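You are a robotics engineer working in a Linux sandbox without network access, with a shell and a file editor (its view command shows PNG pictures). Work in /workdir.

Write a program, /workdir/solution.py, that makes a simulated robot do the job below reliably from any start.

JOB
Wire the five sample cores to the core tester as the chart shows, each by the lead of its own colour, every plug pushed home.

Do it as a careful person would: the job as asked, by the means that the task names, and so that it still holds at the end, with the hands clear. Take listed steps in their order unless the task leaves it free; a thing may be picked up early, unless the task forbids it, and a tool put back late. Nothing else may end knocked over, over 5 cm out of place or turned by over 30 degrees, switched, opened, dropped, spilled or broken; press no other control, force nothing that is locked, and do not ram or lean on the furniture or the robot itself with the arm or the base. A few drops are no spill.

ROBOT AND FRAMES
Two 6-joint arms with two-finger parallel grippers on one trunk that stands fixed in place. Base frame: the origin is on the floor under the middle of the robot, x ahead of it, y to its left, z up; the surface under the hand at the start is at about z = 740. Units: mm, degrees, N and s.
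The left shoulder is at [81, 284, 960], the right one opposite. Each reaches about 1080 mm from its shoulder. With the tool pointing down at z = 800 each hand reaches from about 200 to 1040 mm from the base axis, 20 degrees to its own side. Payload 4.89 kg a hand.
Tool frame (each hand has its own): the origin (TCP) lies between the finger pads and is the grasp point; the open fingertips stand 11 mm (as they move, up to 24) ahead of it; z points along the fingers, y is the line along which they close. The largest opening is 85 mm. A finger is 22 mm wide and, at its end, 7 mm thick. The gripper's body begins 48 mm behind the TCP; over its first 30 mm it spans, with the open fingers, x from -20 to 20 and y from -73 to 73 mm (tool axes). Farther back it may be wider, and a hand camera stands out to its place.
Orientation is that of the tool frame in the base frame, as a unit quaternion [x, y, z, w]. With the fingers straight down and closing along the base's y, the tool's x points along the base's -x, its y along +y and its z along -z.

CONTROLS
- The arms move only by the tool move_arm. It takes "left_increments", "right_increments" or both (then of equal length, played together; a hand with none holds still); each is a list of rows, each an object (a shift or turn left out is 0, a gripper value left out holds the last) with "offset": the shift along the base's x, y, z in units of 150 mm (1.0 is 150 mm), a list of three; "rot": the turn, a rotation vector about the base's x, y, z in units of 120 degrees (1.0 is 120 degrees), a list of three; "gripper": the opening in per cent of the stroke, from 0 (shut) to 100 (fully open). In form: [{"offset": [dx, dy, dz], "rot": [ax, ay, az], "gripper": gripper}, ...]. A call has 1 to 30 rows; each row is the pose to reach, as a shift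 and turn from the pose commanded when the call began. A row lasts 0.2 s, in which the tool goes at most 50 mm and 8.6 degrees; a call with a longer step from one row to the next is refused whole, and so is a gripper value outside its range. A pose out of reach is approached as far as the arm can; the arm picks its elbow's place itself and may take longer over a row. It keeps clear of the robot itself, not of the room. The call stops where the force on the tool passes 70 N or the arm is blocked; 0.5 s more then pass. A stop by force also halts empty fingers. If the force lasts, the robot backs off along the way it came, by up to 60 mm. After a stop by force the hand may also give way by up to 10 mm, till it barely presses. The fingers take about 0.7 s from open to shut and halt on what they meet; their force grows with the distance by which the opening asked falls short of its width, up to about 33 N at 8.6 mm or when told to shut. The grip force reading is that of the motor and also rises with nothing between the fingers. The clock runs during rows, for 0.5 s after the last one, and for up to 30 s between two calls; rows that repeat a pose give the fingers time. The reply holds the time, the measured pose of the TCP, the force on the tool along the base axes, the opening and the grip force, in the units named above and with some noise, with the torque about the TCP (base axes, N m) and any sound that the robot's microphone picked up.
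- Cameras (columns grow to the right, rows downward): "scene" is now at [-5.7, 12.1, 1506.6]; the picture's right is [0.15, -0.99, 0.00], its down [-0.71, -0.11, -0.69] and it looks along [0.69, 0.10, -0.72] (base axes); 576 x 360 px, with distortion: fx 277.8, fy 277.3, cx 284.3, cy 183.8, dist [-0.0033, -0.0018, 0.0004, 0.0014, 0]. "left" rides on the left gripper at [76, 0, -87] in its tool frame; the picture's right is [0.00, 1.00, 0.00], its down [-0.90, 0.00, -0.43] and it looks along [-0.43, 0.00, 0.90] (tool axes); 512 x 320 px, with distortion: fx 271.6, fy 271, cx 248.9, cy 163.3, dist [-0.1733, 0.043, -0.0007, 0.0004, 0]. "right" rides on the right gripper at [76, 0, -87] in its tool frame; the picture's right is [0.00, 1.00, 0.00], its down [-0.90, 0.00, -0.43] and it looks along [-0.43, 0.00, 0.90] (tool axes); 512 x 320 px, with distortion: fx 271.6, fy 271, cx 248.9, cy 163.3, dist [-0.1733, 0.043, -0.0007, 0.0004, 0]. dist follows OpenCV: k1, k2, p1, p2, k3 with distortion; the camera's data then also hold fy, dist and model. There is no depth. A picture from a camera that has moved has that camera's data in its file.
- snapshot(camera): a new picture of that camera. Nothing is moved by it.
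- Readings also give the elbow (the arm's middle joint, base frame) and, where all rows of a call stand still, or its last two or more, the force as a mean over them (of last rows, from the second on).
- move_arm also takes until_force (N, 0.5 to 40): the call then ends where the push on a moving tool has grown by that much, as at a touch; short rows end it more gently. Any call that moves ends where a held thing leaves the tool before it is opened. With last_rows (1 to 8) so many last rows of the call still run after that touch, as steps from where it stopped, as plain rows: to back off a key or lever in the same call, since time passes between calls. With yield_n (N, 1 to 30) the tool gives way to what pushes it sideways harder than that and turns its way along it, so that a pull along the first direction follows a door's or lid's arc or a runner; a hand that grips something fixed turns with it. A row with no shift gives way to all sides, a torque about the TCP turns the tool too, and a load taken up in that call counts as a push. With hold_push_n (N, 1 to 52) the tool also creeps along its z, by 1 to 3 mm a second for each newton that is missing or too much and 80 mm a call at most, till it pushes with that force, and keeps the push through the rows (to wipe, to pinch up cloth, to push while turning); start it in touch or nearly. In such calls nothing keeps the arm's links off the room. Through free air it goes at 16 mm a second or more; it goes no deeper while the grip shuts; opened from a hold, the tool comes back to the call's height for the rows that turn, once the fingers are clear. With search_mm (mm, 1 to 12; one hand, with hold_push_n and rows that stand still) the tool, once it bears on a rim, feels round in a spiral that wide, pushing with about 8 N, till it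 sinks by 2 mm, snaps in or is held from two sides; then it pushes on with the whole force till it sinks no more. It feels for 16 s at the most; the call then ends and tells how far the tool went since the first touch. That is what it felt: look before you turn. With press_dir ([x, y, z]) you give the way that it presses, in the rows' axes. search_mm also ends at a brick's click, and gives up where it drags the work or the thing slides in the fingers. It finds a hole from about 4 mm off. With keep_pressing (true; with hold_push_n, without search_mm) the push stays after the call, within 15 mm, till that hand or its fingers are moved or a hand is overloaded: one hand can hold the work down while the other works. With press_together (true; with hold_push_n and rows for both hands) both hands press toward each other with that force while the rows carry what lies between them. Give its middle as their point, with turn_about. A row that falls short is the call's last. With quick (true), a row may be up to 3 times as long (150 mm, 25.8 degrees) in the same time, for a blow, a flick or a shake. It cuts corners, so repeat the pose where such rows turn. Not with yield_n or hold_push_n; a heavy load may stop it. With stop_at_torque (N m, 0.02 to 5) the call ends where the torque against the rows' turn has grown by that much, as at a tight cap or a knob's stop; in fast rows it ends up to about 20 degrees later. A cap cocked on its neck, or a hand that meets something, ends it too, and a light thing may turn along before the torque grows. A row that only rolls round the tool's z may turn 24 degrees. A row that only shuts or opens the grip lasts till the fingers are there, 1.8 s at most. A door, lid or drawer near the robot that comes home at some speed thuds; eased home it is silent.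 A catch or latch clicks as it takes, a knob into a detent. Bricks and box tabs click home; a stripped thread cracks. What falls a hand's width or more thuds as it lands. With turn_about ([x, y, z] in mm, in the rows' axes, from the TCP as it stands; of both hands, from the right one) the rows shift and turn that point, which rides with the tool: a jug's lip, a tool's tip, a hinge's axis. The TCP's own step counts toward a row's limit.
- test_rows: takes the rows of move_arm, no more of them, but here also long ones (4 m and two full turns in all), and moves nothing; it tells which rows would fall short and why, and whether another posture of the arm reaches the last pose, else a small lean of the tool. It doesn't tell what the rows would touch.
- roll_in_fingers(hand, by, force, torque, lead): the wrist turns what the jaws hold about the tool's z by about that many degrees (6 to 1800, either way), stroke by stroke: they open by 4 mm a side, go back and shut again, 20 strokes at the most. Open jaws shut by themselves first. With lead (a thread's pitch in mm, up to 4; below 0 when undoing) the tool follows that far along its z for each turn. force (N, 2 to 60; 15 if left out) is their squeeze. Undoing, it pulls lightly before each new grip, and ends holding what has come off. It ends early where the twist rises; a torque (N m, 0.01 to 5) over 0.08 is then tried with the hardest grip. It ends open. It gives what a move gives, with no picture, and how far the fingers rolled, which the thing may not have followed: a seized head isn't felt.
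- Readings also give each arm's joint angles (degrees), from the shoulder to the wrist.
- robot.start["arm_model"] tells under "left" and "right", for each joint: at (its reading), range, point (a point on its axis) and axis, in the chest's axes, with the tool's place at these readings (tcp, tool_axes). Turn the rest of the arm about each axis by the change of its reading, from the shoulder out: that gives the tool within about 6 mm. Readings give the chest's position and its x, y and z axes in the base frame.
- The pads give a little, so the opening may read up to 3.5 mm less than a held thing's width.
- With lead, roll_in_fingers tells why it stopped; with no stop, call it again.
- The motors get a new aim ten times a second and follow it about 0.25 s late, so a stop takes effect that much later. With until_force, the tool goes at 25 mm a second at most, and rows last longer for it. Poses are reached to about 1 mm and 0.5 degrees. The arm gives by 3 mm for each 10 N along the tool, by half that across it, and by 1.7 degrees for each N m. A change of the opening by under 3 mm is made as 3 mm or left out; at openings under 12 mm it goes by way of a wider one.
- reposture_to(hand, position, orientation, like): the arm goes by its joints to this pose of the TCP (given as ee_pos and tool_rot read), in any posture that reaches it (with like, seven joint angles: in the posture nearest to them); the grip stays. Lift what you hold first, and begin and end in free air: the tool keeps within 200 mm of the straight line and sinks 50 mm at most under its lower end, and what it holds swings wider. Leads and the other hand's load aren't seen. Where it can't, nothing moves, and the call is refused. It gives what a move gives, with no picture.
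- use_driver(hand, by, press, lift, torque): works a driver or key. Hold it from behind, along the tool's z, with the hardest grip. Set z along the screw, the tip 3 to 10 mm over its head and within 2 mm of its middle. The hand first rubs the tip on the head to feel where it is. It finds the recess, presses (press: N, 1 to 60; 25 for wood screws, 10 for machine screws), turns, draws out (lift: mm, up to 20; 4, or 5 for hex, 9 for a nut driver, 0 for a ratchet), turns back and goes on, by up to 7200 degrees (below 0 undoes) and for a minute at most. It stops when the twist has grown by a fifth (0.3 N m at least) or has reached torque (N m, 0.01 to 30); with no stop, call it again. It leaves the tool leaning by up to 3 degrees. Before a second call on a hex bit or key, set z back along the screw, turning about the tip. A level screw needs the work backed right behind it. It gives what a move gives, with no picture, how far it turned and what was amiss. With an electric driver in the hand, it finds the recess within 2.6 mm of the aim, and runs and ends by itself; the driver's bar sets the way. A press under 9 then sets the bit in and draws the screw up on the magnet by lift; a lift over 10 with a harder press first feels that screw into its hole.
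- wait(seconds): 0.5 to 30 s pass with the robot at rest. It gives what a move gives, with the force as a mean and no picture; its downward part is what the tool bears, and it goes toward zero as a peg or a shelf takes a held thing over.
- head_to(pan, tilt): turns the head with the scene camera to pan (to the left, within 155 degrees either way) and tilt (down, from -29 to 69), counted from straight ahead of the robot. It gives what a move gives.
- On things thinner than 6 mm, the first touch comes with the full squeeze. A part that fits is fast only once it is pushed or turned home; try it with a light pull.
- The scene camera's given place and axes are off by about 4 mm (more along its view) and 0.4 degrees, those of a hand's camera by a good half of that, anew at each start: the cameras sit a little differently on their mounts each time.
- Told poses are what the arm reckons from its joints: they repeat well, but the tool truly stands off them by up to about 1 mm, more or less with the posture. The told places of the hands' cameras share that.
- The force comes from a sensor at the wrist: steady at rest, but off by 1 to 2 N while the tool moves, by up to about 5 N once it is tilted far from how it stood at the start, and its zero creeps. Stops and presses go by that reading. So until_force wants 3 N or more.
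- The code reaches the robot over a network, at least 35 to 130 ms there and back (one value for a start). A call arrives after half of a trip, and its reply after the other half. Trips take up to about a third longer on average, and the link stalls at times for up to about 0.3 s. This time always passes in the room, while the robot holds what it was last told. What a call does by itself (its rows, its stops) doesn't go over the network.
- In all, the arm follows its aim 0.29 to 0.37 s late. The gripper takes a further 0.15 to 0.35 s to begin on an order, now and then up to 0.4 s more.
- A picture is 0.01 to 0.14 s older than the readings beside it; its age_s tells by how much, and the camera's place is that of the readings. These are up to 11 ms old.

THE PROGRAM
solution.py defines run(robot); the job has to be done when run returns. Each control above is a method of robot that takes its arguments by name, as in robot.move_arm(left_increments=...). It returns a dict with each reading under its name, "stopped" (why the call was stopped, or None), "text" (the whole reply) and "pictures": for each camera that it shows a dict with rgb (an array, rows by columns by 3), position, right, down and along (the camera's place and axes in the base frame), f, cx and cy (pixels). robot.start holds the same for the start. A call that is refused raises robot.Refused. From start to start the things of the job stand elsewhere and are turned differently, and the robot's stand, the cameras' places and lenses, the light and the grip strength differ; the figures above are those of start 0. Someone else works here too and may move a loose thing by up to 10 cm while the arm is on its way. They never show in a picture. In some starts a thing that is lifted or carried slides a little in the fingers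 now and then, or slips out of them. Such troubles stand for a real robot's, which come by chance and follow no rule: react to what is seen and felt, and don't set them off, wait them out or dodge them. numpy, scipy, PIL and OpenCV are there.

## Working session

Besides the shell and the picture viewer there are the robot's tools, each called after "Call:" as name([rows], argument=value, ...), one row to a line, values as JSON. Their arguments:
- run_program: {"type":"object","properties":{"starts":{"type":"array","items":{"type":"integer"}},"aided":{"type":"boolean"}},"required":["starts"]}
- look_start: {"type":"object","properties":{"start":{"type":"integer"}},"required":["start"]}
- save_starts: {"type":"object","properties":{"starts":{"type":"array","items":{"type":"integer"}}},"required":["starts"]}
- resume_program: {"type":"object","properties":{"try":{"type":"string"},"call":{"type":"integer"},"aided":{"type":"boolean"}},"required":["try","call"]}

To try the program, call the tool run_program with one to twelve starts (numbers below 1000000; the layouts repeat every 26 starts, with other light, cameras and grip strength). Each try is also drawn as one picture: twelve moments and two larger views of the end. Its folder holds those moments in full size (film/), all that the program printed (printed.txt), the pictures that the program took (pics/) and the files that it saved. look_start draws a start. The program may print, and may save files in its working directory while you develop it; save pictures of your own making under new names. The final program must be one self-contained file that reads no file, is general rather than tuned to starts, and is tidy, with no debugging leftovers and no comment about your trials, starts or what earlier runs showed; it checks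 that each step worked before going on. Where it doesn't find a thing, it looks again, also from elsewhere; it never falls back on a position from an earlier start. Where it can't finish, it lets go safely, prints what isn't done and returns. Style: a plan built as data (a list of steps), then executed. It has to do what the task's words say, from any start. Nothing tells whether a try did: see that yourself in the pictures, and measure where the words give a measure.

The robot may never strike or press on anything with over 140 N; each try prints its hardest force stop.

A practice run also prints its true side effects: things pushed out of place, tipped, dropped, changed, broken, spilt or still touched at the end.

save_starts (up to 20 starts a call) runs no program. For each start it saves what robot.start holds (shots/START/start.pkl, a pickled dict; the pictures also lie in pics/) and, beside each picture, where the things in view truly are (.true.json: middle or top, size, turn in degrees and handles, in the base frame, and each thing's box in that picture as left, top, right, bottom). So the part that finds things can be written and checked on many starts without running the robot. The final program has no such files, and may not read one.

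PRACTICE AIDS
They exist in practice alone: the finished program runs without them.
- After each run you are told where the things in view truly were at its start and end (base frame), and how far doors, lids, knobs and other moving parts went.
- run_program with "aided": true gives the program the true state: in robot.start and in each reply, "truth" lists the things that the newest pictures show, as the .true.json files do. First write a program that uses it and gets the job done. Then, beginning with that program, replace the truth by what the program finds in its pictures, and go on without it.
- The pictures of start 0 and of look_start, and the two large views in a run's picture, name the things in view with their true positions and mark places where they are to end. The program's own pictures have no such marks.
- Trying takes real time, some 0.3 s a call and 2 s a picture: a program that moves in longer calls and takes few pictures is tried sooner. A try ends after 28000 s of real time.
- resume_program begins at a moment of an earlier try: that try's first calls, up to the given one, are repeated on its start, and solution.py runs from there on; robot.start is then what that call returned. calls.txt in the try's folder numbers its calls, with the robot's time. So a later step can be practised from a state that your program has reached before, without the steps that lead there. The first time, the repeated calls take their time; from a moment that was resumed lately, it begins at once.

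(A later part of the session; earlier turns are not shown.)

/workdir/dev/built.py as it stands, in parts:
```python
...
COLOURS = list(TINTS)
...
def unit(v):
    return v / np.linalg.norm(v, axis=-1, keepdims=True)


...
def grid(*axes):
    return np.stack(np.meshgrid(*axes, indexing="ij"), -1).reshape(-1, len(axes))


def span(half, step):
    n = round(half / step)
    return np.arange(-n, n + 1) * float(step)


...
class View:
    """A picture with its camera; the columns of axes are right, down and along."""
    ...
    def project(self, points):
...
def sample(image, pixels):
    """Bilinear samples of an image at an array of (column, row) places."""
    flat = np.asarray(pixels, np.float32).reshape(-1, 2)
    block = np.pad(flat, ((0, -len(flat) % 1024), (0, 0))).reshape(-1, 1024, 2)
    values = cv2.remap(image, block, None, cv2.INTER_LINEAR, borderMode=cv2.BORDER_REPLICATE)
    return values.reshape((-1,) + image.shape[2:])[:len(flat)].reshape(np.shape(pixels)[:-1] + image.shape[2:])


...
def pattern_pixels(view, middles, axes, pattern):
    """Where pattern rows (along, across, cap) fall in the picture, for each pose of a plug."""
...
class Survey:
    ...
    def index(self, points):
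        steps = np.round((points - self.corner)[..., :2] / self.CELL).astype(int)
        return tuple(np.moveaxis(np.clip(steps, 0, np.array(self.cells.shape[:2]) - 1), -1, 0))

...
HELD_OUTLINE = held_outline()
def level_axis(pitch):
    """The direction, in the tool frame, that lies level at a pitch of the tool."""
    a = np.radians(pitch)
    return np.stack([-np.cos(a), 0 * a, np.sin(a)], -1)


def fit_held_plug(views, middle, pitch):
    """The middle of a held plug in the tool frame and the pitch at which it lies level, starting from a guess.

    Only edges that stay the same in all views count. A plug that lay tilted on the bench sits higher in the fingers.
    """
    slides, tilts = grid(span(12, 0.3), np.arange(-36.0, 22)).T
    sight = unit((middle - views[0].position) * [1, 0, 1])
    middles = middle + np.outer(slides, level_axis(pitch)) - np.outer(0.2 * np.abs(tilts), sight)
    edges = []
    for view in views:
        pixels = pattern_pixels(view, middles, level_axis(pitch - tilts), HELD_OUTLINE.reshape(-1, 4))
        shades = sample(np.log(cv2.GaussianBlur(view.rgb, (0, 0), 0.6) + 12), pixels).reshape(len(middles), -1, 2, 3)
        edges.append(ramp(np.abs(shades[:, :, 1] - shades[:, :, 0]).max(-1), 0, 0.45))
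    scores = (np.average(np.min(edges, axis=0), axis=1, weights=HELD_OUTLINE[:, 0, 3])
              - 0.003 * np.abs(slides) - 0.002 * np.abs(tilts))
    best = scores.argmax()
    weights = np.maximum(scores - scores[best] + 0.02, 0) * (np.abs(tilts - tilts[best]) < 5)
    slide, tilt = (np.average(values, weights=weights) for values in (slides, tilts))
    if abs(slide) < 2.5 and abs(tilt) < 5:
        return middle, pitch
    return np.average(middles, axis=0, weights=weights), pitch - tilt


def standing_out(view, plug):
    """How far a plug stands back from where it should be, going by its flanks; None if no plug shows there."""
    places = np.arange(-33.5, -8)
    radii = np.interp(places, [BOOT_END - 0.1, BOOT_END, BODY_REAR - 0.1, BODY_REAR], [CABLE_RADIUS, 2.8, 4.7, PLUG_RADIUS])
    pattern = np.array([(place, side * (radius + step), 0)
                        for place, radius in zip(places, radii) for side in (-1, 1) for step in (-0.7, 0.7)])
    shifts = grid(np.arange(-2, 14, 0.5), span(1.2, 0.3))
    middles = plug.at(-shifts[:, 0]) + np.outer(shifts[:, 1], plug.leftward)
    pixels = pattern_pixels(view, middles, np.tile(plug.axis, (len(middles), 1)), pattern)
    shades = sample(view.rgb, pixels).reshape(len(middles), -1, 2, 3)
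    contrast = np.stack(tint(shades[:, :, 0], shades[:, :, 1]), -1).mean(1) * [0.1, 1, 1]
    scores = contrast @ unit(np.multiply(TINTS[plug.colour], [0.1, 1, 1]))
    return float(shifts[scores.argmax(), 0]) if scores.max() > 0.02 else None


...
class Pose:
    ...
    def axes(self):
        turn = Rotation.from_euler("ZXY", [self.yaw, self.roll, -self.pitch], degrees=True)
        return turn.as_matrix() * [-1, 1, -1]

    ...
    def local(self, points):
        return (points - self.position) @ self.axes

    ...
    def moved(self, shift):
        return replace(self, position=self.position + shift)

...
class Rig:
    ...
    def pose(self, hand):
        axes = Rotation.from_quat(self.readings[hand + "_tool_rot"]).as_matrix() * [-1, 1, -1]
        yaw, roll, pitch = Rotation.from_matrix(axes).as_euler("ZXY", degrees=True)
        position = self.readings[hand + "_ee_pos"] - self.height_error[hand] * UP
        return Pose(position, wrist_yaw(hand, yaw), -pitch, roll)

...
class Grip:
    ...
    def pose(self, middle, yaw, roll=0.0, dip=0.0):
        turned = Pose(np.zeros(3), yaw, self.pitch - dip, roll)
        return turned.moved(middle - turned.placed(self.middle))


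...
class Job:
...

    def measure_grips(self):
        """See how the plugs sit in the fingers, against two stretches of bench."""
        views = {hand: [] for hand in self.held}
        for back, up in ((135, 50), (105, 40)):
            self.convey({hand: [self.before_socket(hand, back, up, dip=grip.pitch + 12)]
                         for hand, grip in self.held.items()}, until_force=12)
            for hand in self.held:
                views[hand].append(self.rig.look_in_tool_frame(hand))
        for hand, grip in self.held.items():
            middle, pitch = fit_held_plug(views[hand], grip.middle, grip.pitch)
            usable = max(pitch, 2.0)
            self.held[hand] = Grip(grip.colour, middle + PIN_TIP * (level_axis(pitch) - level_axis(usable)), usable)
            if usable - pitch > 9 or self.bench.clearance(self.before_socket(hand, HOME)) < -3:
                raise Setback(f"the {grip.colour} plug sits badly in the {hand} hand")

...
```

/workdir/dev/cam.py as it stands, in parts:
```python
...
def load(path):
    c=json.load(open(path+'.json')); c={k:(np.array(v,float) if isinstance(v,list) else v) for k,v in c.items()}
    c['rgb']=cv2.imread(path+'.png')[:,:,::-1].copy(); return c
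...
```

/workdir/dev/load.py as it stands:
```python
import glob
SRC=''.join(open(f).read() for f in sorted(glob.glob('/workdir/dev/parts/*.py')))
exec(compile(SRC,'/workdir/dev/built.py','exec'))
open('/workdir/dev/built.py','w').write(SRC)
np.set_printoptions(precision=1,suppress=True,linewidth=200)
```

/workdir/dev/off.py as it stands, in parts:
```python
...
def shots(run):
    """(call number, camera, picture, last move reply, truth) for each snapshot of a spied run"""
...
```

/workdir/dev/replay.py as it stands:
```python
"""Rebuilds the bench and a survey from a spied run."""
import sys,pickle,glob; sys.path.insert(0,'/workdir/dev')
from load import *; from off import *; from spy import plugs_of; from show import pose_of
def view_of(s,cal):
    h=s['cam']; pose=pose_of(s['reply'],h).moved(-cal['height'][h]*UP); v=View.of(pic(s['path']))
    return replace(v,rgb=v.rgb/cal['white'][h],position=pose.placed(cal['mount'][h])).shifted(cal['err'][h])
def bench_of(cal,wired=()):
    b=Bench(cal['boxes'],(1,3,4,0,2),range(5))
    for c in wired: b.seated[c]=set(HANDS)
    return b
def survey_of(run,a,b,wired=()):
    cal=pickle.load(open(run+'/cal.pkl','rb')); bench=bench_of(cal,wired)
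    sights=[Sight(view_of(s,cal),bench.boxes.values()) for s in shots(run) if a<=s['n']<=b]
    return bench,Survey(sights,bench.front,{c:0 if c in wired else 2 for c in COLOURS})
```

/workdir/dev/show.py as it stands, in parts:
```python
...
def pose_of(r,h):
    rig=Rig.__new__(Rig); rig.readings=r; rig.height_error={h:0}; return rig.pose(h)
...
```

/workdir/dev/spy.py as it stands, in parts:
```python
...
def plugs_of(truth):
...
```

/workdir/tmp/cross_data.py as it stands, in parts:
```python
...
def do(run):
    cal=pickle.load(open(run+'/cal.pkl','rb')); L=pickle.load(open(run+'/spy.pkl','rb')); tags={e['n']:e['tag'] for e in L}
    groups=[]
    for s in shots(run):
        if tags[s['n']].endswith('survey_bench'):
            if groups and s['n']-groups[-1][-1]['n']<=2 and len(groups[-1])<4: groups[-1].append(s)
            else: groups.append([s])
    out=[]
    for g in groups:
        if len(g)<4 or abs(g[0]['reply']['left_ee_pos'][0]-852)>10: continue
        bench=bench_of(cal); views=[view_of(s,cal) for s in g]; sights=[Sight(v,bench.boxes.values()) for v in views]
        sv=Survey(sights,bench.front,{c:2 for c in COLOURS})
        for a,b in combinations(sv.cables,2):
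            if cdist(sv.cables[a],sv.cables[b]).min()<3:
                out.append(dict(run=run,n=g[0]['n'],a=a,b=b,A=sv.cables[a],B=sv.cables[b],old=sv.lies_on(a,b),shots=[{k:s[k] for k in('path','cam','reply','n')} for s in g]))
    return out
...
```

```bash
cd /workdir; python - <<'E'
import glob,cv2,numpy as np
R={}
for d in glob.glob('runs/*_start*')+glob.glob('shots/*'):
    st=int(d.split('start')[-1].split('/')[-1])
    for cam in('left','right','scene'):
        f=f'{d}/pics/000_{cam}.png'
        im=cv2.imread(f)
        if im is None: continue
        part=im[:170] if cam!='scene' else im
        R[st,cam]=(np.percentile(part.mean(2),75),(part.min(2)>=250).mean())
for cam in('left','right','scene'):
    L=sorted((v[0],round(v[1],2),k[0]) for k,v in R.items() if k[1]==cam)
    print(cam,len(L),[(int(a),float(b),c) for a,b,c in L[:4]],[(int(a),float(b),c) for a,b,c in L[-6:]])
E
```

```text
left 52 [(124, 0.0, 1052), (139, 0.0, 17), (142, 0.0, 54), (143, 0.0, 15)] [(193, 0.0, 11), (195, 0.0, 308), (196, 0.0, 24), (206, 0.0, 144), (209, 0.0, 22), (232, 0.0, 18)]
right 52 [(129, 0.0, 11), (130, 0.0, 82), (130, 0.0, 335), (131, 0.0, 5)] [(185, 0.0, 1043), (190, 0.0, 171), (193, 0.0, 24), (200, 0.0, 1060), (209, 0.0, 144), (212, 0.0, 23)]
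scene 52 [(97, 0.0, 15), (113, 0.0, 54), (124, 0.0, 1051), (125, 0.0, 17)] [(170, 0.0, 19), (174, 0.0, 144), (179, 0.0, 1043), (181, 0.0, 18), (188, 0.0, 1049), (253, 0.3, 23)][ WARN:0@2.181] global loadsave.cpp:275 findDecoder imread_('runs/009_start21/pics/000_left.png'): can't open/read file: check file path/integrity
[ WARN:0@2.181] global loadsave.cpp:275 findDecoder imread_('runs/009_start21/pics/000_right.png'): can't open/read file: check file path/integrity
[ WARN:0@2.181] global loadsave.cpp:275 findDecoder imread_('runs/009_start21/pics/000_scene.png'): can't open/read file: check file path/integrity
```

```bash
cd /workdir; python - <<'E' 2>/dev/null
import glob,cv2,numpy as np
out=[]
for f in glob.glob('runs/01[4-9]_start*/pics/*.png')+glob.glob('runs/02*_start*/pics/*.png'):
    im=cv2.imread(f,cv2.IMREAD_REDUCED_COLOR_4)
    part=im[:42] if 'scene' not in f else im
    out.append(((part.max(2)>=252).mean(),np.median(part.mean(2)),f))
out.sort(reverse=True); print(len(out))
seen=set()
for o in out[:400]:
    k=(o[2].split('/')[1],o[2].split('_')[-1])
    if k not in seen and len(seen)<14: seen.add(k); print(round(o[0],2),round(o[1]),o[2])
for f in sorted(glob.glob('runs/020_start23/pics/*scene.png')): print(f,np.median(cv2.imread(f)))
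E
```

```text
3081
0.73 249 runs/014_start18/pics/119_left.png
0.55 232 runs/020_start23/pics/000_scene.png
0.18 198 runs/018_start144/pics/094_left.png
0.16 203 runs/021_start1043/pics/007_right.png
0.13 186 runs/021_start1057/pics/017_right.png
0.08 171 runs/019_start24/pics/219_left.png
0.07 170 runs/020_start23/pics/010_right.png
0.05 184 runs/021_start1049/pics/016_left.png
0.03 124 runs/021_start1049/pics/023_scene.png
0.02 143 runs/020_start11/pics/009_left.png
0.02 177 runs/021_start1059/pics/016_left.png
0.02 188 runs/021_start1049/pics/017_right.png
0.02 158 runs/021_start1057/pics/012_left.png
0.02 96 runs/021_start1044/pics/022_scene.png
runs/020_start23/pics/000_scene.png 241.0
```

```bash
cd /workdir; ls tmp/*.py | tr '\n' ' '; cat > tmp/held_data.py <<'E'
"""collect in-hand views with truth"""
import sys,os; sys.path.insert(0,'/workdir/dev')
from replay import *
D=[]
for run in sorted(glob.glob('runs/01[2-9]_*')+glob.glob('runs/02[2-9]_*')+glob.glob('runs/03*')):
    if not os.path.exists(run+'/cal.pkl'): continue
    cal=pickle.load(open(run+'/cal.pkl','rb')); L={e['n']:e for e in pickle.load(open(run+'/spy.pkl','rb'))}
    if 'height' not in cal: continue
    S=[s for s in shots(run) if s['tag']=='measure_grips']
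    for i in range(0,len(S)-3,4):
        for h in HANDS:
            ss=[s for s in S[i:i+4] if s['cam']==h]
            if len(ss)!=2 or ss[1]['n']-ss[0]['n']!=3: continue
            views=[]
            for s in ss:
                v=view_of(s,cal); pose=pose_of(s['reply'],h).moved(-cal['height'][h]*UP)
                views.append(replace(v,position=pose.local(v.position),axes=pose.axes.T@v.axes))
            c,m,pitch=L[ss[0]['n']]['held'][h]
            T=[t for t in plugs_of(ss[1]['truth']) if t[0]==c and np.linalg.norm(t[1]-pose.position)<60]
            if not T: continue
            t=T[0]; nx=L.get(ss[1]['n']+(2 if h=='left' else 1))
            tl=None
            if nx and nx['tag']=='line_up':
                p2=pose_of(nx['reply'],h).moved(-cal['height'][h]*UP); T2=[t for t in plugs_of(nx['reply']['truth']) if t[0]==c and np.linalg.norm(t[1]-p2.position)<60]
                if T2: tl=(p2.local(T2[0][1]),p2.pitch-(T2[0][3]-90))
            D.append(dict(run=run,n=ss[0]['n'],h=h,c=c,views=[(v.rgb.astype(np.float16),v.position,v.axes,v.matrix,v.dist) for v in views],m=m,pitch=pitch,tm=pose.local(t[1]),tp=pose.pitch-(t[3]-90),tl=tl))
pickle.dump(D,open('tmp/held.pkl','wb')); print(len(D))
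for d in D:
    if abs(d['tp']-d['pitch'])>2.6 or d['tl'] and abs(d['tl'][1]-d['pitch'])>2.6: print(d['run'][5:],d['n'],d['h'],d['c'],'guess',round(d['pitch']),'true',round(d['tp']),d['tm']-d['m'],'at lineup',d['tl'] and round(d['tl'][1]))
E
python tmp/held_data.py
```

```text
tmp/blk.py tmp/cc.py tmp/chart_dbg.py tmp/chart_test.py tmp/crop.py tmp/cross_data.py tmp/cross_est.py tmp/cross_est2.py tmp/cross_est3.py tmp/dbg.py tmp/fallback_015.py tmp/gr.py tmp/grid.py tmp/ih.py tmp/ih2.py tmp/ih3.py tmp/insp.py tmp/mont.py tmp/mos.py tmp/plan26.py tmp/push.py tmp/reach.py tmp/roll.py tmp/st2.py tmp/stage.py tmp/stat.py tmp/t.py tmp/t2.py tmp/up.py 354
014_start11 167 left black guess 6 true 15 [-0.6  1.  -2. ] at lineup 15
014_start12 323 left brown guess 12 true 16 [-0.8 -0.5 -1.2] at lineup 16
014_start18 150 right brown guess 6 true 8 [0.5 1.8 0.5] at lineup 9
017_start1 139 right blue guess 6 true 4 [ 0.4  0.2 -0.2] at lineup 3
017_start1 238 right grey guess 6 true 3 [ 0.7 -0.3 -0.4] at lineup 3
017_start16 86 left black guess 6 true 15 [ 1.1  0.8 -2.3] at lineup 15
018_start111 179 left green guess 6 true 3 [ 0.9 -0.8 -0.5] at lineup 3
018_start227 102 left black guess 6 true 2 [-0.2 -0.1  0.2] at lineup 2
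018_start227 135 left brown guess 6 true 1 [ 1.   0.3 -0.6] at lineup 1
018_start308 81 left black guess 6 true 4 [ 1.1  0.  -0.8] at lineup 3
018_start308 239 right brown guess 6 true 3 [0.9 0.9 1. ] at lineup 3
018_start54 92 right blue guess 6 true 3 [ 0.1  1.3 -0.1] at lineup 0
018_start82 158 right green guess 6 true 2 [-1.1  0.7 -0.3] at lineup -1
019_start13 152 left brown guess 6 true -1 [ 0.3  0.  -0.9] at lineup -1
```

```bash
cd /workdir; python dev/show.py runs/019_start199 152 180 | cut -c1-200; python dev/show.py runs/019_start199 38 56 | cut -c1-200
```

```text
152 close_on | r [ 677.7 -249.  765.1] [-98  6  0] F[ 0 -1 1] w22.4 stopped in row 2 (right hand): the force on the tool changed by as much as was a
153 close_on | r [ 678. -250.1 765.5] [-98  6  0] F[0 0 2] w12.8 
154 lift | l [649.3 232.8 804.9] [89 6 0] F[0 0 0] w12.8 ih[0.6 0.2 1.5] t90 | r [ 679. -242.1 804.3] [-98  6  0] F[ 0 0 -1] w12.8 ih[0.2 0.4 1.6] t90 
155 draw_clear | l [590.5 234.5 820. ] [90 6 0] F[ 1 0 -1] w12.8 ih[-0.1 0.3 1.4] t90 | r [ 590.5 -243.7 820.5] [-90  6  0] F[ 2 0 -1] w12.8 ih[-0.5 -0.3 0.4] t90 
156 draw_clear | l [744.3 286.7 934.1] [0 6 0] F[ 1 1 -1] w12.8 ih[ 0.1 -0.1 1.3] t91 | r [744.3 59.6 934.3] [0 6 0] F[ 0 -1 -1] w12.8 ih[-0.2 0.5 0.5] t90 
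157 measure_grips | l [736.3 286.4 856.1] [ 0 -12  0] F[ 0 -1 0] w12.8 ih[-0.6 0.3 1.5] t73 | r [736.5 58.2 856.1] [ 0 -12  0] F[ 1 0 -1] w12.8 ih[ 0. -0.  0.8] t72 
158 measure_grips snapshot {'camera': 'left'}
159 measure_grips snapshot {'camera': 'right'}
160 measure_grips | l [765.4 286.8 845.6] [ 0 -12  0] F[0 0 0] w12.8 ih[ 0.1 -0.1 2.2] t73 | r [765.7 58.7 845.6] [ 0 -12  0] F[-1 0 0] w12.8 ih[-0.  0.5 0.3] t72 
161 measure_grips snapshot {'camera': 'left'}
162 measure_grips snapshot {'camera': 'right'}
163 line_up | l [824.1 286.4 801.2] [ 0 13 0] F[1 1 0] w12.8 ih[-1.3 0.4 0.7] t97 | r [828.4 59.1 804.5] [0 6 0] F[0 0 0] w12.8 ih[-0.1 -0.  1.4] t90 
164 feel_for_socket | l [841. 286.7 799.6] [ 0 12 0] F[-9 2 -3] w12.8 ih[-1. -0.1 0.4] t97 
165 feel_for_socket | l [837.4 285.9 798.6] [ 0 14 0] F[0 1 0] w12.8 ih[ 3.5 -0.1 -4.3] t98 
166 feel_for_socket | l [840.4 286.7 798.8] [ 0 13 0] F[-2 1 2] w12.8 ih[ 3.7 0.1 -3.4] t98 stopped in row 6 (left hand): the force on the tool changed by as much as was as
167 feel_for_socket | l [834.6 285.4 798.7] [ 0 13 0] F[1 0 0] w12.8 ih[ 3.5 -0.5 -4.2] t98 
168 feel_for_socket | l [841.2 286.6 799.1] [ 0 12 0] F[1 1 0] w12.8 ih[ 3.1 0.2 -3.5] t98 stopped in row 9 (left hand): the force on the tool changed by as much as was as
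169 feel_for_socket | l [834.5 285.6 794.4] [ 0 13 0] F[0 0 0] w12.8 ih[ 3.7 0.1 -3.9] t98 
170 feel_for_socket | l [836.7 286.2 793.9] [ 0 13 0] F[-1 1 0] w12.8 ih[ 3.5 -0.5 -3.4] t98 stopped in row 6 (left hand): the force on the tool changed by as much as was as
171 feel_for_socket | l [835.2 288.9 796.9] [ 0 13 0] F[0 1 0] w12.8 ih[ 4. -0.2 -3.4] t98 
172 feel_for_socket | l [836.8 288.9 797.6] [ 0 13 0] F[0 1 0] w12.8 ih[ 3.4 -0.2 -4. ] t98 stopped in row 5 (left hand): the force on the tool changed by as much as was as
173 feel_for_socket | l [835.3 283.9 795.9] [ 0 13 0] F[1 0 0] w12.8 ih[ 3.8 -0.1 -3.5] t98 
174 feel_for_socket | l [836.7 283.6 796.4] [ 0 13 0] F[ 0 1 -1] w12.8 ih[ 3.5 0.3 -3.9] t98 stopped in row 6 (left hand): the force on the tool changed by as much as was as
175 feel_for_socket | l [834.8 286.5 802.4] [ 0 13 0] F[ 1 0 -1] w12.8 ih[ 4.3 0.3 -4. ] t98 
176 feel_for_socket | l [836.7 286.6 802.5] [ 0 13 0] F[-1 0 0] w12.8 ih[ 3.5 0.2 -4. ] t98 stopped in row 6 (left hand): the force on the tool changed by as much as was as
177 feel_for_socket | l [835.2 286.1 791.3] [ 0 13 0] F[1 1 1] w12.8 ih[ 3.8 -0.3 -3.9] t99 
178 feel_for_socket | l [836.7 286.5 791.2] [ 0 13 0] F[-2 1 0] w12.8 ih[ 3.5 0.2 -3.7] t98 stopped in row 6 (left hand): the force on the tool changed by as much as was as
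179 back_off | l [807.3 286.4 790.5] [ 0 13 0] F[1 0 0] w12.8 ih[ 3.9 0.3 -4. ] t98 | r [798.4 59.6 804.2] [0 6 0] F[0 0 0] w12.8 ih[-0.1 0.5 0.7] t90 
180 carry_back | l [649.3 242.6 783.5] [89 13 0] F[1 0 0] w12.8 ih[ 4.5 0.2 -4.1] t98 | r [ 678.4 -250.5 790.9] [-97  5  0] F[0 0 0] w12.8 ih[-0.1 -0.1 1. ] t90 
38 close_on | r [ 767.5 -286.6 765.3] [-87  6  0] F[0 0 2] w12.8 
39 lift | l [799.8 181.9 805. ] [108  6  0] F[0 0 0] w12.8 ih[0.4 0.5 2.3] t88 | r [ 767.1 -278.7 804.5] [-88  6  0] F[ 0 -1 -1] w12.8 ih[-0.6 0.5 0.2] t90 
40 draw_clear | l [782. 190.1 819.7] [90 6 0] F[ 1 0 -1] w12.8 ih[0.5 0.2 1.6] t88 | r [ 782.3 -286.9 819.9] [-90  6  0] F[ 0 0 -1] w12.8 ih[-0.8 -0.2 0.8] t90 
41 draw_clear | l [743.8 202.9 934.2] [0 6 0] F[0 1 0] w12.8 ih[-0.4 0.2 2.1] t89 | r [742.5 17. 933.9] [0 5 0] F[-1 0 -1] w12.8 ih[-0.3 -0.  0.8] t90 
42 measure_grips | l [736.6 202.4 854.9] [ 0 -12  0] F[0 0 0] w12.8 ih[0.1 0.9 1.8] t71 | r [735.6 16.3 856.5] [ 0 -12  0] F[1 0 1] w12.8 ih[-0.6 -0.3 1.4] t73 
43 measure_grips snapshot {'camera': 'left'}
44 measure_grips snapshot {'camera': 'right'}
45 measure_grips | l [765.1 203.3 846.5] [ 0 -12  0] F[0 0 0] w12.8 ih[-0.4 -0.1 2. ] t70 | r [764.4 16.1 846.3] [ 0 -12  0] F[0 0 0] w12.8 ih[-0.2 -0.1 0.7] t73 
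46 measure_grips snapshot {'camera': 'left'}
47 measure_grips snapshot {'camera': 'right'}
48 line_up | l [824.8 202.7 801.3] [ 0 13 0] F[1 1 1] w12.8 ih[-0.8 0.4 0.3] t96 | r [827.6 17.6 803.3] [0 5 0] F[1 0 0] w12.8 ih[-0.4 0.3 0.5] t90 
49 feel_for_socket | l [841.2 202.8 799.6] [ 0 13 0] F[0 1 0] w12.8 ih[-1.1 0.4 1. ] t96 stopped in row 14 (left hand): the force on the tool changed by as much as was a
50 feel_for_socket | r [846.  17.1 803.9] [0 6 0] F[-4 -1 0] w12.8 ih[-0.9 -0.  0.8] t90 
51 push_home | l [844.1 202.7 800. ] [ 0 12 0] F[-28  2  3] w12.8 ih[-1.8 0.4 0.7] t95 
52 push_home | l [848.4 202.7 799.6] [ 0 12 0] F[-34  3  3] w12.8 ih[-5.  0.4 1.1] t96 
53 push_home | l [848.2 202.8 799.1] [ 0 13 0] F[-3 1 -3] w12.8 ih[-5.1 0.4 1.5] t96 
54 push_home | r [853.6 17.3 804.1] [0 4 0] F[-25 -4  2] w12.8 ih[-1.1 -0.2 0.8] t90  heard: snap
55 push_home | r [853.3 17.2 803.6] [0 5 0] F[-5 -1 -1] w12.8 ih[-1.1 -0.1 1.1] t91 
56 withdraw | l [847.4 202.9 799.1] [ 0 13 0] F[1 0 0] w22.4 | r [853.3 17.2 803.7] [0 5 0] F[-1 0 -1] w22.4 
```

```bash
cd /workdir; cat > tmp/held_eval.py <<'E'
import sys,pickle; sys.path.insert(0,'dev')
from load import *
from multiprocessing import Pool
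D=pickle.load(open('tmp/held.pkl','rb'))
def views(d): return [View(a.astype(np.float32),*r) for a,*r in d['views']]
def one(i):
    d=D[i]; return fit_held_plug(views(d),d['m'],d['pitch'])
if __name__=='__main__':
    with Pool(2) as p: R=p.map(one,range(len(D)))
    for i,(d,(m,p)) in enumerate(zip(D,R)):
        if p!=d['pitch'] or abs(d['tp']-d['pitch'])>3.5: print(i,d['run'][5:],d['n'],d['h'],d['c'],'guess',round(d['pitch']),'true',round(d['tp']),'fit',round(p),'true-guess',d['tm']-d['m'],'true-fit',d['tm']-m)
E
OMP_NUM_THREADS=1 python tmp/held_eval.py
```

```text
24 014_start11 167 left black guess 6 true 15 fit 14 true-guess [-0.6  1.  -2. ] true-fit [-0.1  1.  -0.8]
28 014_start12 48 left black guess 6 true 6 fit 9 true-guess [-4.3 -0.   0.5] true-fit [ 0.5 -0.   0.3]
34 014_start12 323 left brown guess 12 true 16 fit 12 true-guess [-0.8 -0.5 -1.2] true-fit [-0.8 -0.5 -1.2]
50 014_start5 116 left grey guess 6 true 6 fit 4 true-guess [-2.  -0.3  0.6] true-fit [ 0.3 -0.3  0.6]
87 016_start13 117 right black guess 6 true 6 fit 6 true-guess [-3.7  0.4 -0. ] true-fit [ 0.   0.4 -0.4]
116 017_start16 86 left black guess 6 true 15 fit 13 true-guess [ 1.1  0.8 -2.3] true-fit [ 2.3  0.8 -1.5]
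200 018_start199 43 left black guess 6 true 7 fit 12 true-guess [-1.2  0.2  0.1] true-fit [0.5 0.2 0.9]
210 018_start227 102 left black guess 6 true 2 fit 1 true-guess [-0.2 -0.1  0.2] true-fit [ 0.1 -0.1  1. ]
212 018_start227 135 left brown guess 6 true 1 fit 0 true-guess [ 1.   0.3 -0.6] true-fit [1.2 0.3 0.2]
270 018_start54 91 left blue guess 6 true 6 fit 6 true-guess [-5.3  0.5  1.2] true-fit [0.1 0.5 0.7]
287 018_start82 158 right green guess 6 true 2 fit 6 true-guess [-1.1  0.7 -0.3] true-fit [-1.1  0.7 -0.3]
298 019_start13 152 left brown guess 6 true -1 fit -3 true-guess [ 0.3  0.  -0.9] true-fit [1.  0.  0.3]
302 019_start16 48 left black guess 6 true 6 fit 6 true-guess [-3.6 -0.8  0.4] true-fit [ 0.4 -0.8  0.1]
312 019_start199 43 left black guess 6 true 8 fit 13 true-guess [-0.1 -0.1 -0.4] true-fit [ 1.1 -0.1  0.6]
316 019_start199 158 left brown guess 6 true 5 fit 13 true-guess [-0.7 -0.1 -0.5] true-fit [ 0.8 -0.1  0.3]
334 019_start21 59 left black guess 6 true 6 fit -3 true-guess [-11.9   0.2   1. ] true-fit [-1.2  0.2  1.2]
```

```bash
cd /workdir; cat > tmp/held_raw.py <<'E'
import sys,pickle; sys.path.insert(0,'dev')
import load
from load import *
from multiprocessing import Pool
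import inspect
src=open('dev/built.py').read(); i=src.index('def fit_held_plug'); j=src.index('def standing_out')
exec(src[i:j].replace('abs(slide) < 2.5 and abs(tilt) < 5','False'))
D=pickle.load(open('tmp/held.pkl','rb'))
def views(d): return [View(a.astype(np.float32),*r) for a,*r in d['views']]
def one(i):
    d=D[i]; return fit_held_plug(views(d),d['m'],d['pitch'])
if __name__=='__main__':
    with Pool(2) as p: R=p.map(one,range(len(D)))
    G={}
    for d,(m,p) in zip(D,R): G.setdefault((d['run'][5:],d['h']),[]).append((d['c'][:3],p-d['tp']))
    for k,v in list(G.items())[::3]+[x for x in G.items() if '199' in x[0][0]]: print(*k,' '.join(f'{c}{e:+.1f}' for c,e in v))
    for c in COLOURS:
        e=np.array([p-d['tp'] for d,(m,p) in zip(D,R) if d['c']==c]); print(c,e.mean().round(2),e.std().round(2),np.abs(e).max().round(1))
    e=np.array([p-d['tp'] for d,(m,p) in zip(D,R)]); print(e.std(), np.mean([np.std([x[1] for x in v],ddof=1) for v in G.values() if len(v)>2]))
E
OMP_NUM_THREADS=1 python tmp/held_raw.py; python - <<'E'
import sys,pickle; sys.path.insert(0,'dev')
from load import *
D=pickle.load(open('tmp/held.pkl','rb')); ims=[]
for i in (312,316,317,314,287,34,298,100):
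    d=D[i]; a,*r=d['views'][1]; v=View(a.astype(np.float32),*r)
    px=pattern_pixels(v,d['m'][None],level_axis(np.array([d['pitch']])),HELD_OUTLINE.reshape(-1,4))[0].reshape(-1,2,2).mean(1)
    c=v.project(d['m']).astype(int); x0,y0=c[0]-28,c[1]-66
    im=cv2.resize(np.clip(v.rgb[y0:y0+116,x0:x0+56,::-1]*1.4,0,255).astype(np.uint8),None,fx=6,fy=6,interpolation=cv2.INTER_CUBIC)
    for p in px: cv2.circle(im,tuple(((p-[x0,y0]+.5)*6).astype(int)),1,(0,255,255),-1)
    ims.append(im)
cv2.imwrite('tmp/h.png',np.vstack([np.hstack(ims[:4]),np.hstack(ims[4:])]))
E
```

```text
013_start12 left bla+0.7 gre-1.8 bro-1.3 gre-0.1
013_start7 right bla+2.9 bro+0.1 gre+0.0 gre+0.5 blu+0.3
014_start12 left bla+3.0 gre-1.3 blu+0.2 bro-1.3 gre-0.8
014_start18 right blu+0.3 bla+1.7 bro+0.4 gre-0.2 gre-0.3
016_start0 left bla-0.8 bla-1.6 bro-0.6 blu+1.3 blu-1.5 gre-2.5 gre-1.4
016_start10 right bla+0.1 bro+1.2 bro+1.1 gre-0.4 gre-0.5 blu-0.9
016_start8 left bla-0.8 gre-0.9 blu-1.0 blu-0.7 gre-0.9
017_start1 right gre+0.2 blu-0.3 bla+0.8 bro+0.7 gre-0.0
017_start3 left bla+2.9 gre-1.1 bro-0.5 gre-0.6 blu+0.5
017_start6 right bro-0.4 blu+0.4 bla-0.2 gre-0.5 gre-0.0
017_start9 left bro-1.1 blu+0.2 bla+0.3 gre-1.2 gre-1.1
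018_start111 right bla+0.3 bro+1.1 gre-0.4 gre+0.4 blu+0.8
018_start171 left bla+1.5 bro-0.4 blu-0.7 gre-1.5 gre-1.2
018_start199 right bla-0.1 blu+0.8 gre+0.2 gre-0.0
018_start254 left bla+0.1 bro-0.6 blu+0.0 gre-1.1 gre-0.2
018_start281 right bla-0.0 bro+0.6 gre-0.4 blu+1.1 gre-0.0
018_start335 left blu+3.7 bla-0.1 bro-0.5 gre-0.9 gre-1.0
018_start362 right bla+0.7 blu+0.4 bro-0.1 gre-0.1 gre+0.6
018_start82 left bla-0.7 blu+0.0 bro-1.5 gre-0.8 gre-1.9 gre-0.8
019_start13 right bla+1.7 blu+0.8 gre-1.1 bro+0.7 gre-0.4
019_start199 left bla+5.4 gre-2.0 bro+7.8 bro-0.8 gre+4.7 blu+0.9
019_start2 right bla+0.8 blu+1.1 bro+0.3 gre+0.2 gre-0.4
019_start24 left bla-0.1 blu-0.1 bro-0.3 gre-0.6 gre-1.8
018_start199 left bla+5.7 blu+0.0 gre-1.9 gre+0.5
018_start199 right bla-0.1 blu+0.8 gre+0.2 gre-0.0
019_start199 left bla+5.4 gre-2.0 bro+7.8 bro-0.8 gre+4.7 blu+0.9
019_start199 right bla+0.1 gre-1.0 bro-0.3 bro-0.3 gre-0.3 blu-0.0
brown 0.09 1.51 7.8
black 0.28 1.81 9.0
grey -0.9 0.69 2.5
blue 0.26 1.02 3.8
green -0.28 0.91 4.7
1.3305319367784114 1.009854993908512
```

View /workdir/tmp/h.png

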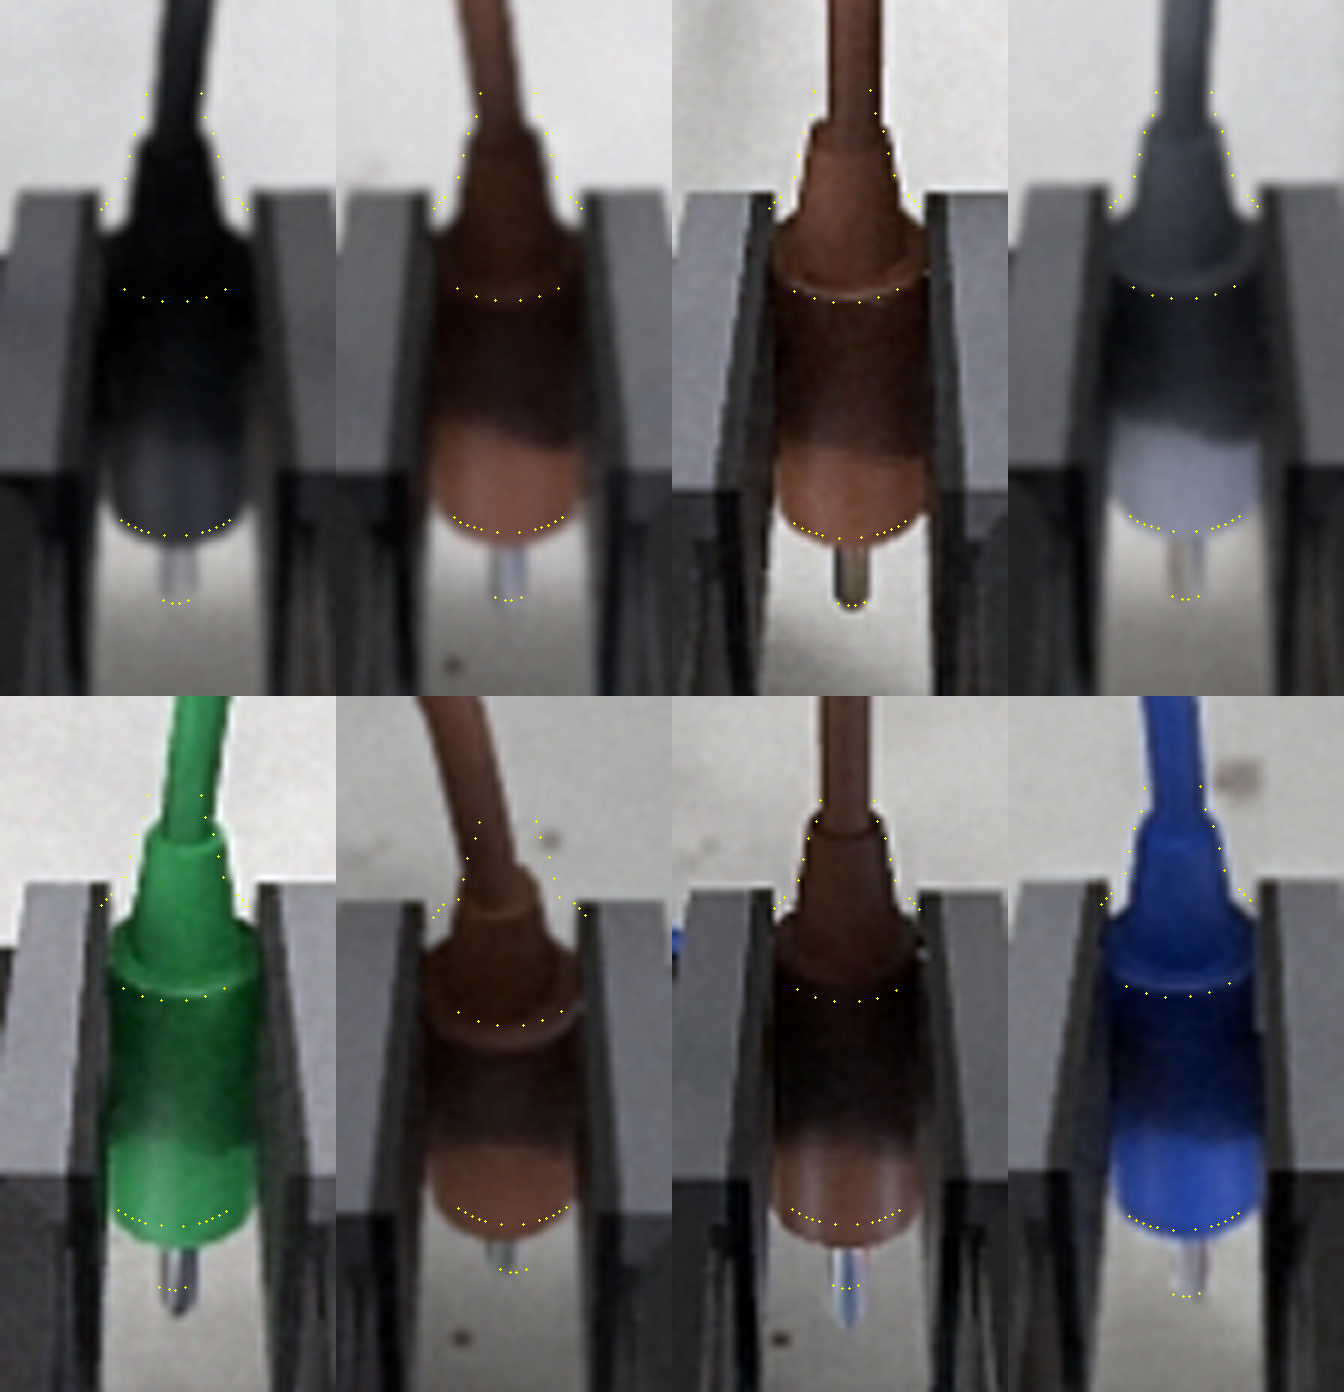

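```bash
cd /workdir; cat > tmp/held_mean.py <<'E'
import sys,pickle; sys.path.insert(0,'dev')
from load import *
D=pickle.load(open('tmp/held.pkl','rb'))
# mean picture in plug coordinates (along with no cap, across), for plugs that sit as guessed
al=np.arange(-42,34,.2); ac=span(9,.2); pat=np.c_[grid(al,ac),np.zeros(len(al)*len(ac))]
acc={}; sl=[]
for d in D:
    if abs(d['tp']-d['pitch'])>1 or abs(d['tm']-d['m'])[0]>1.5: continue
    a,*r=d['views'][1]; v=View(a.astype(np.float32),*r)
    m=(d['m']+d['tm'])/2*[1,0,1]; m[2]=d['m'][2]
    im=sample(v.rgb,pattern_pixels(v,m[None],level_axis(np.array([d['pitch']])),pat)[0]).reshape(len(al),len(ac),3)
    acc.setdefault(d['c'],[]).append(im/np.percentile(im,98))
    s=unit(m-v.position); ax=level_axis(d['pitch']); sl.append(abs(s@ax)/np.linalg.norm(np.cross(s,ax)))
print({c:len(v) for c,v in acc.items()},np.mean(sl))
ims=[]
for c,v in acc.items():
    im=cv2.resize((np.mean(v,0).clip(0,1)**.7*255).astype(np.uint8)[:,:,::-1],None,fx=3,fy=3,interpolation=cv2.INTER_CUBIC).copy()
    for p in HELD_OUTLINE.mean(1): cv2.circle(im,(int(((p[1]+9)/.2+.5)*3),int(((p[0]+np.mean(sl)*p[2]+42)/.2+.5)*3)),1,(0,255,255),-1)
    for a in range(-40,34,5): cv2.putText(im,str(a),(0,int((a+42)*15)+4),0,.4,(0,0,255)); cv2.line(im,(26,int((a+42)*15)),(40,int((a+42)*15)),(0,0,255))
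    ims.append(im)
cv2.imwrite('tmp/h.png',np.hstack(ims))
E
python tmp/held_mean.py
```

```text
{'black': 57, 'grey': 54, 'brown': 55, 'green': 57, 'blue': 58} 0.9793270340838107
```

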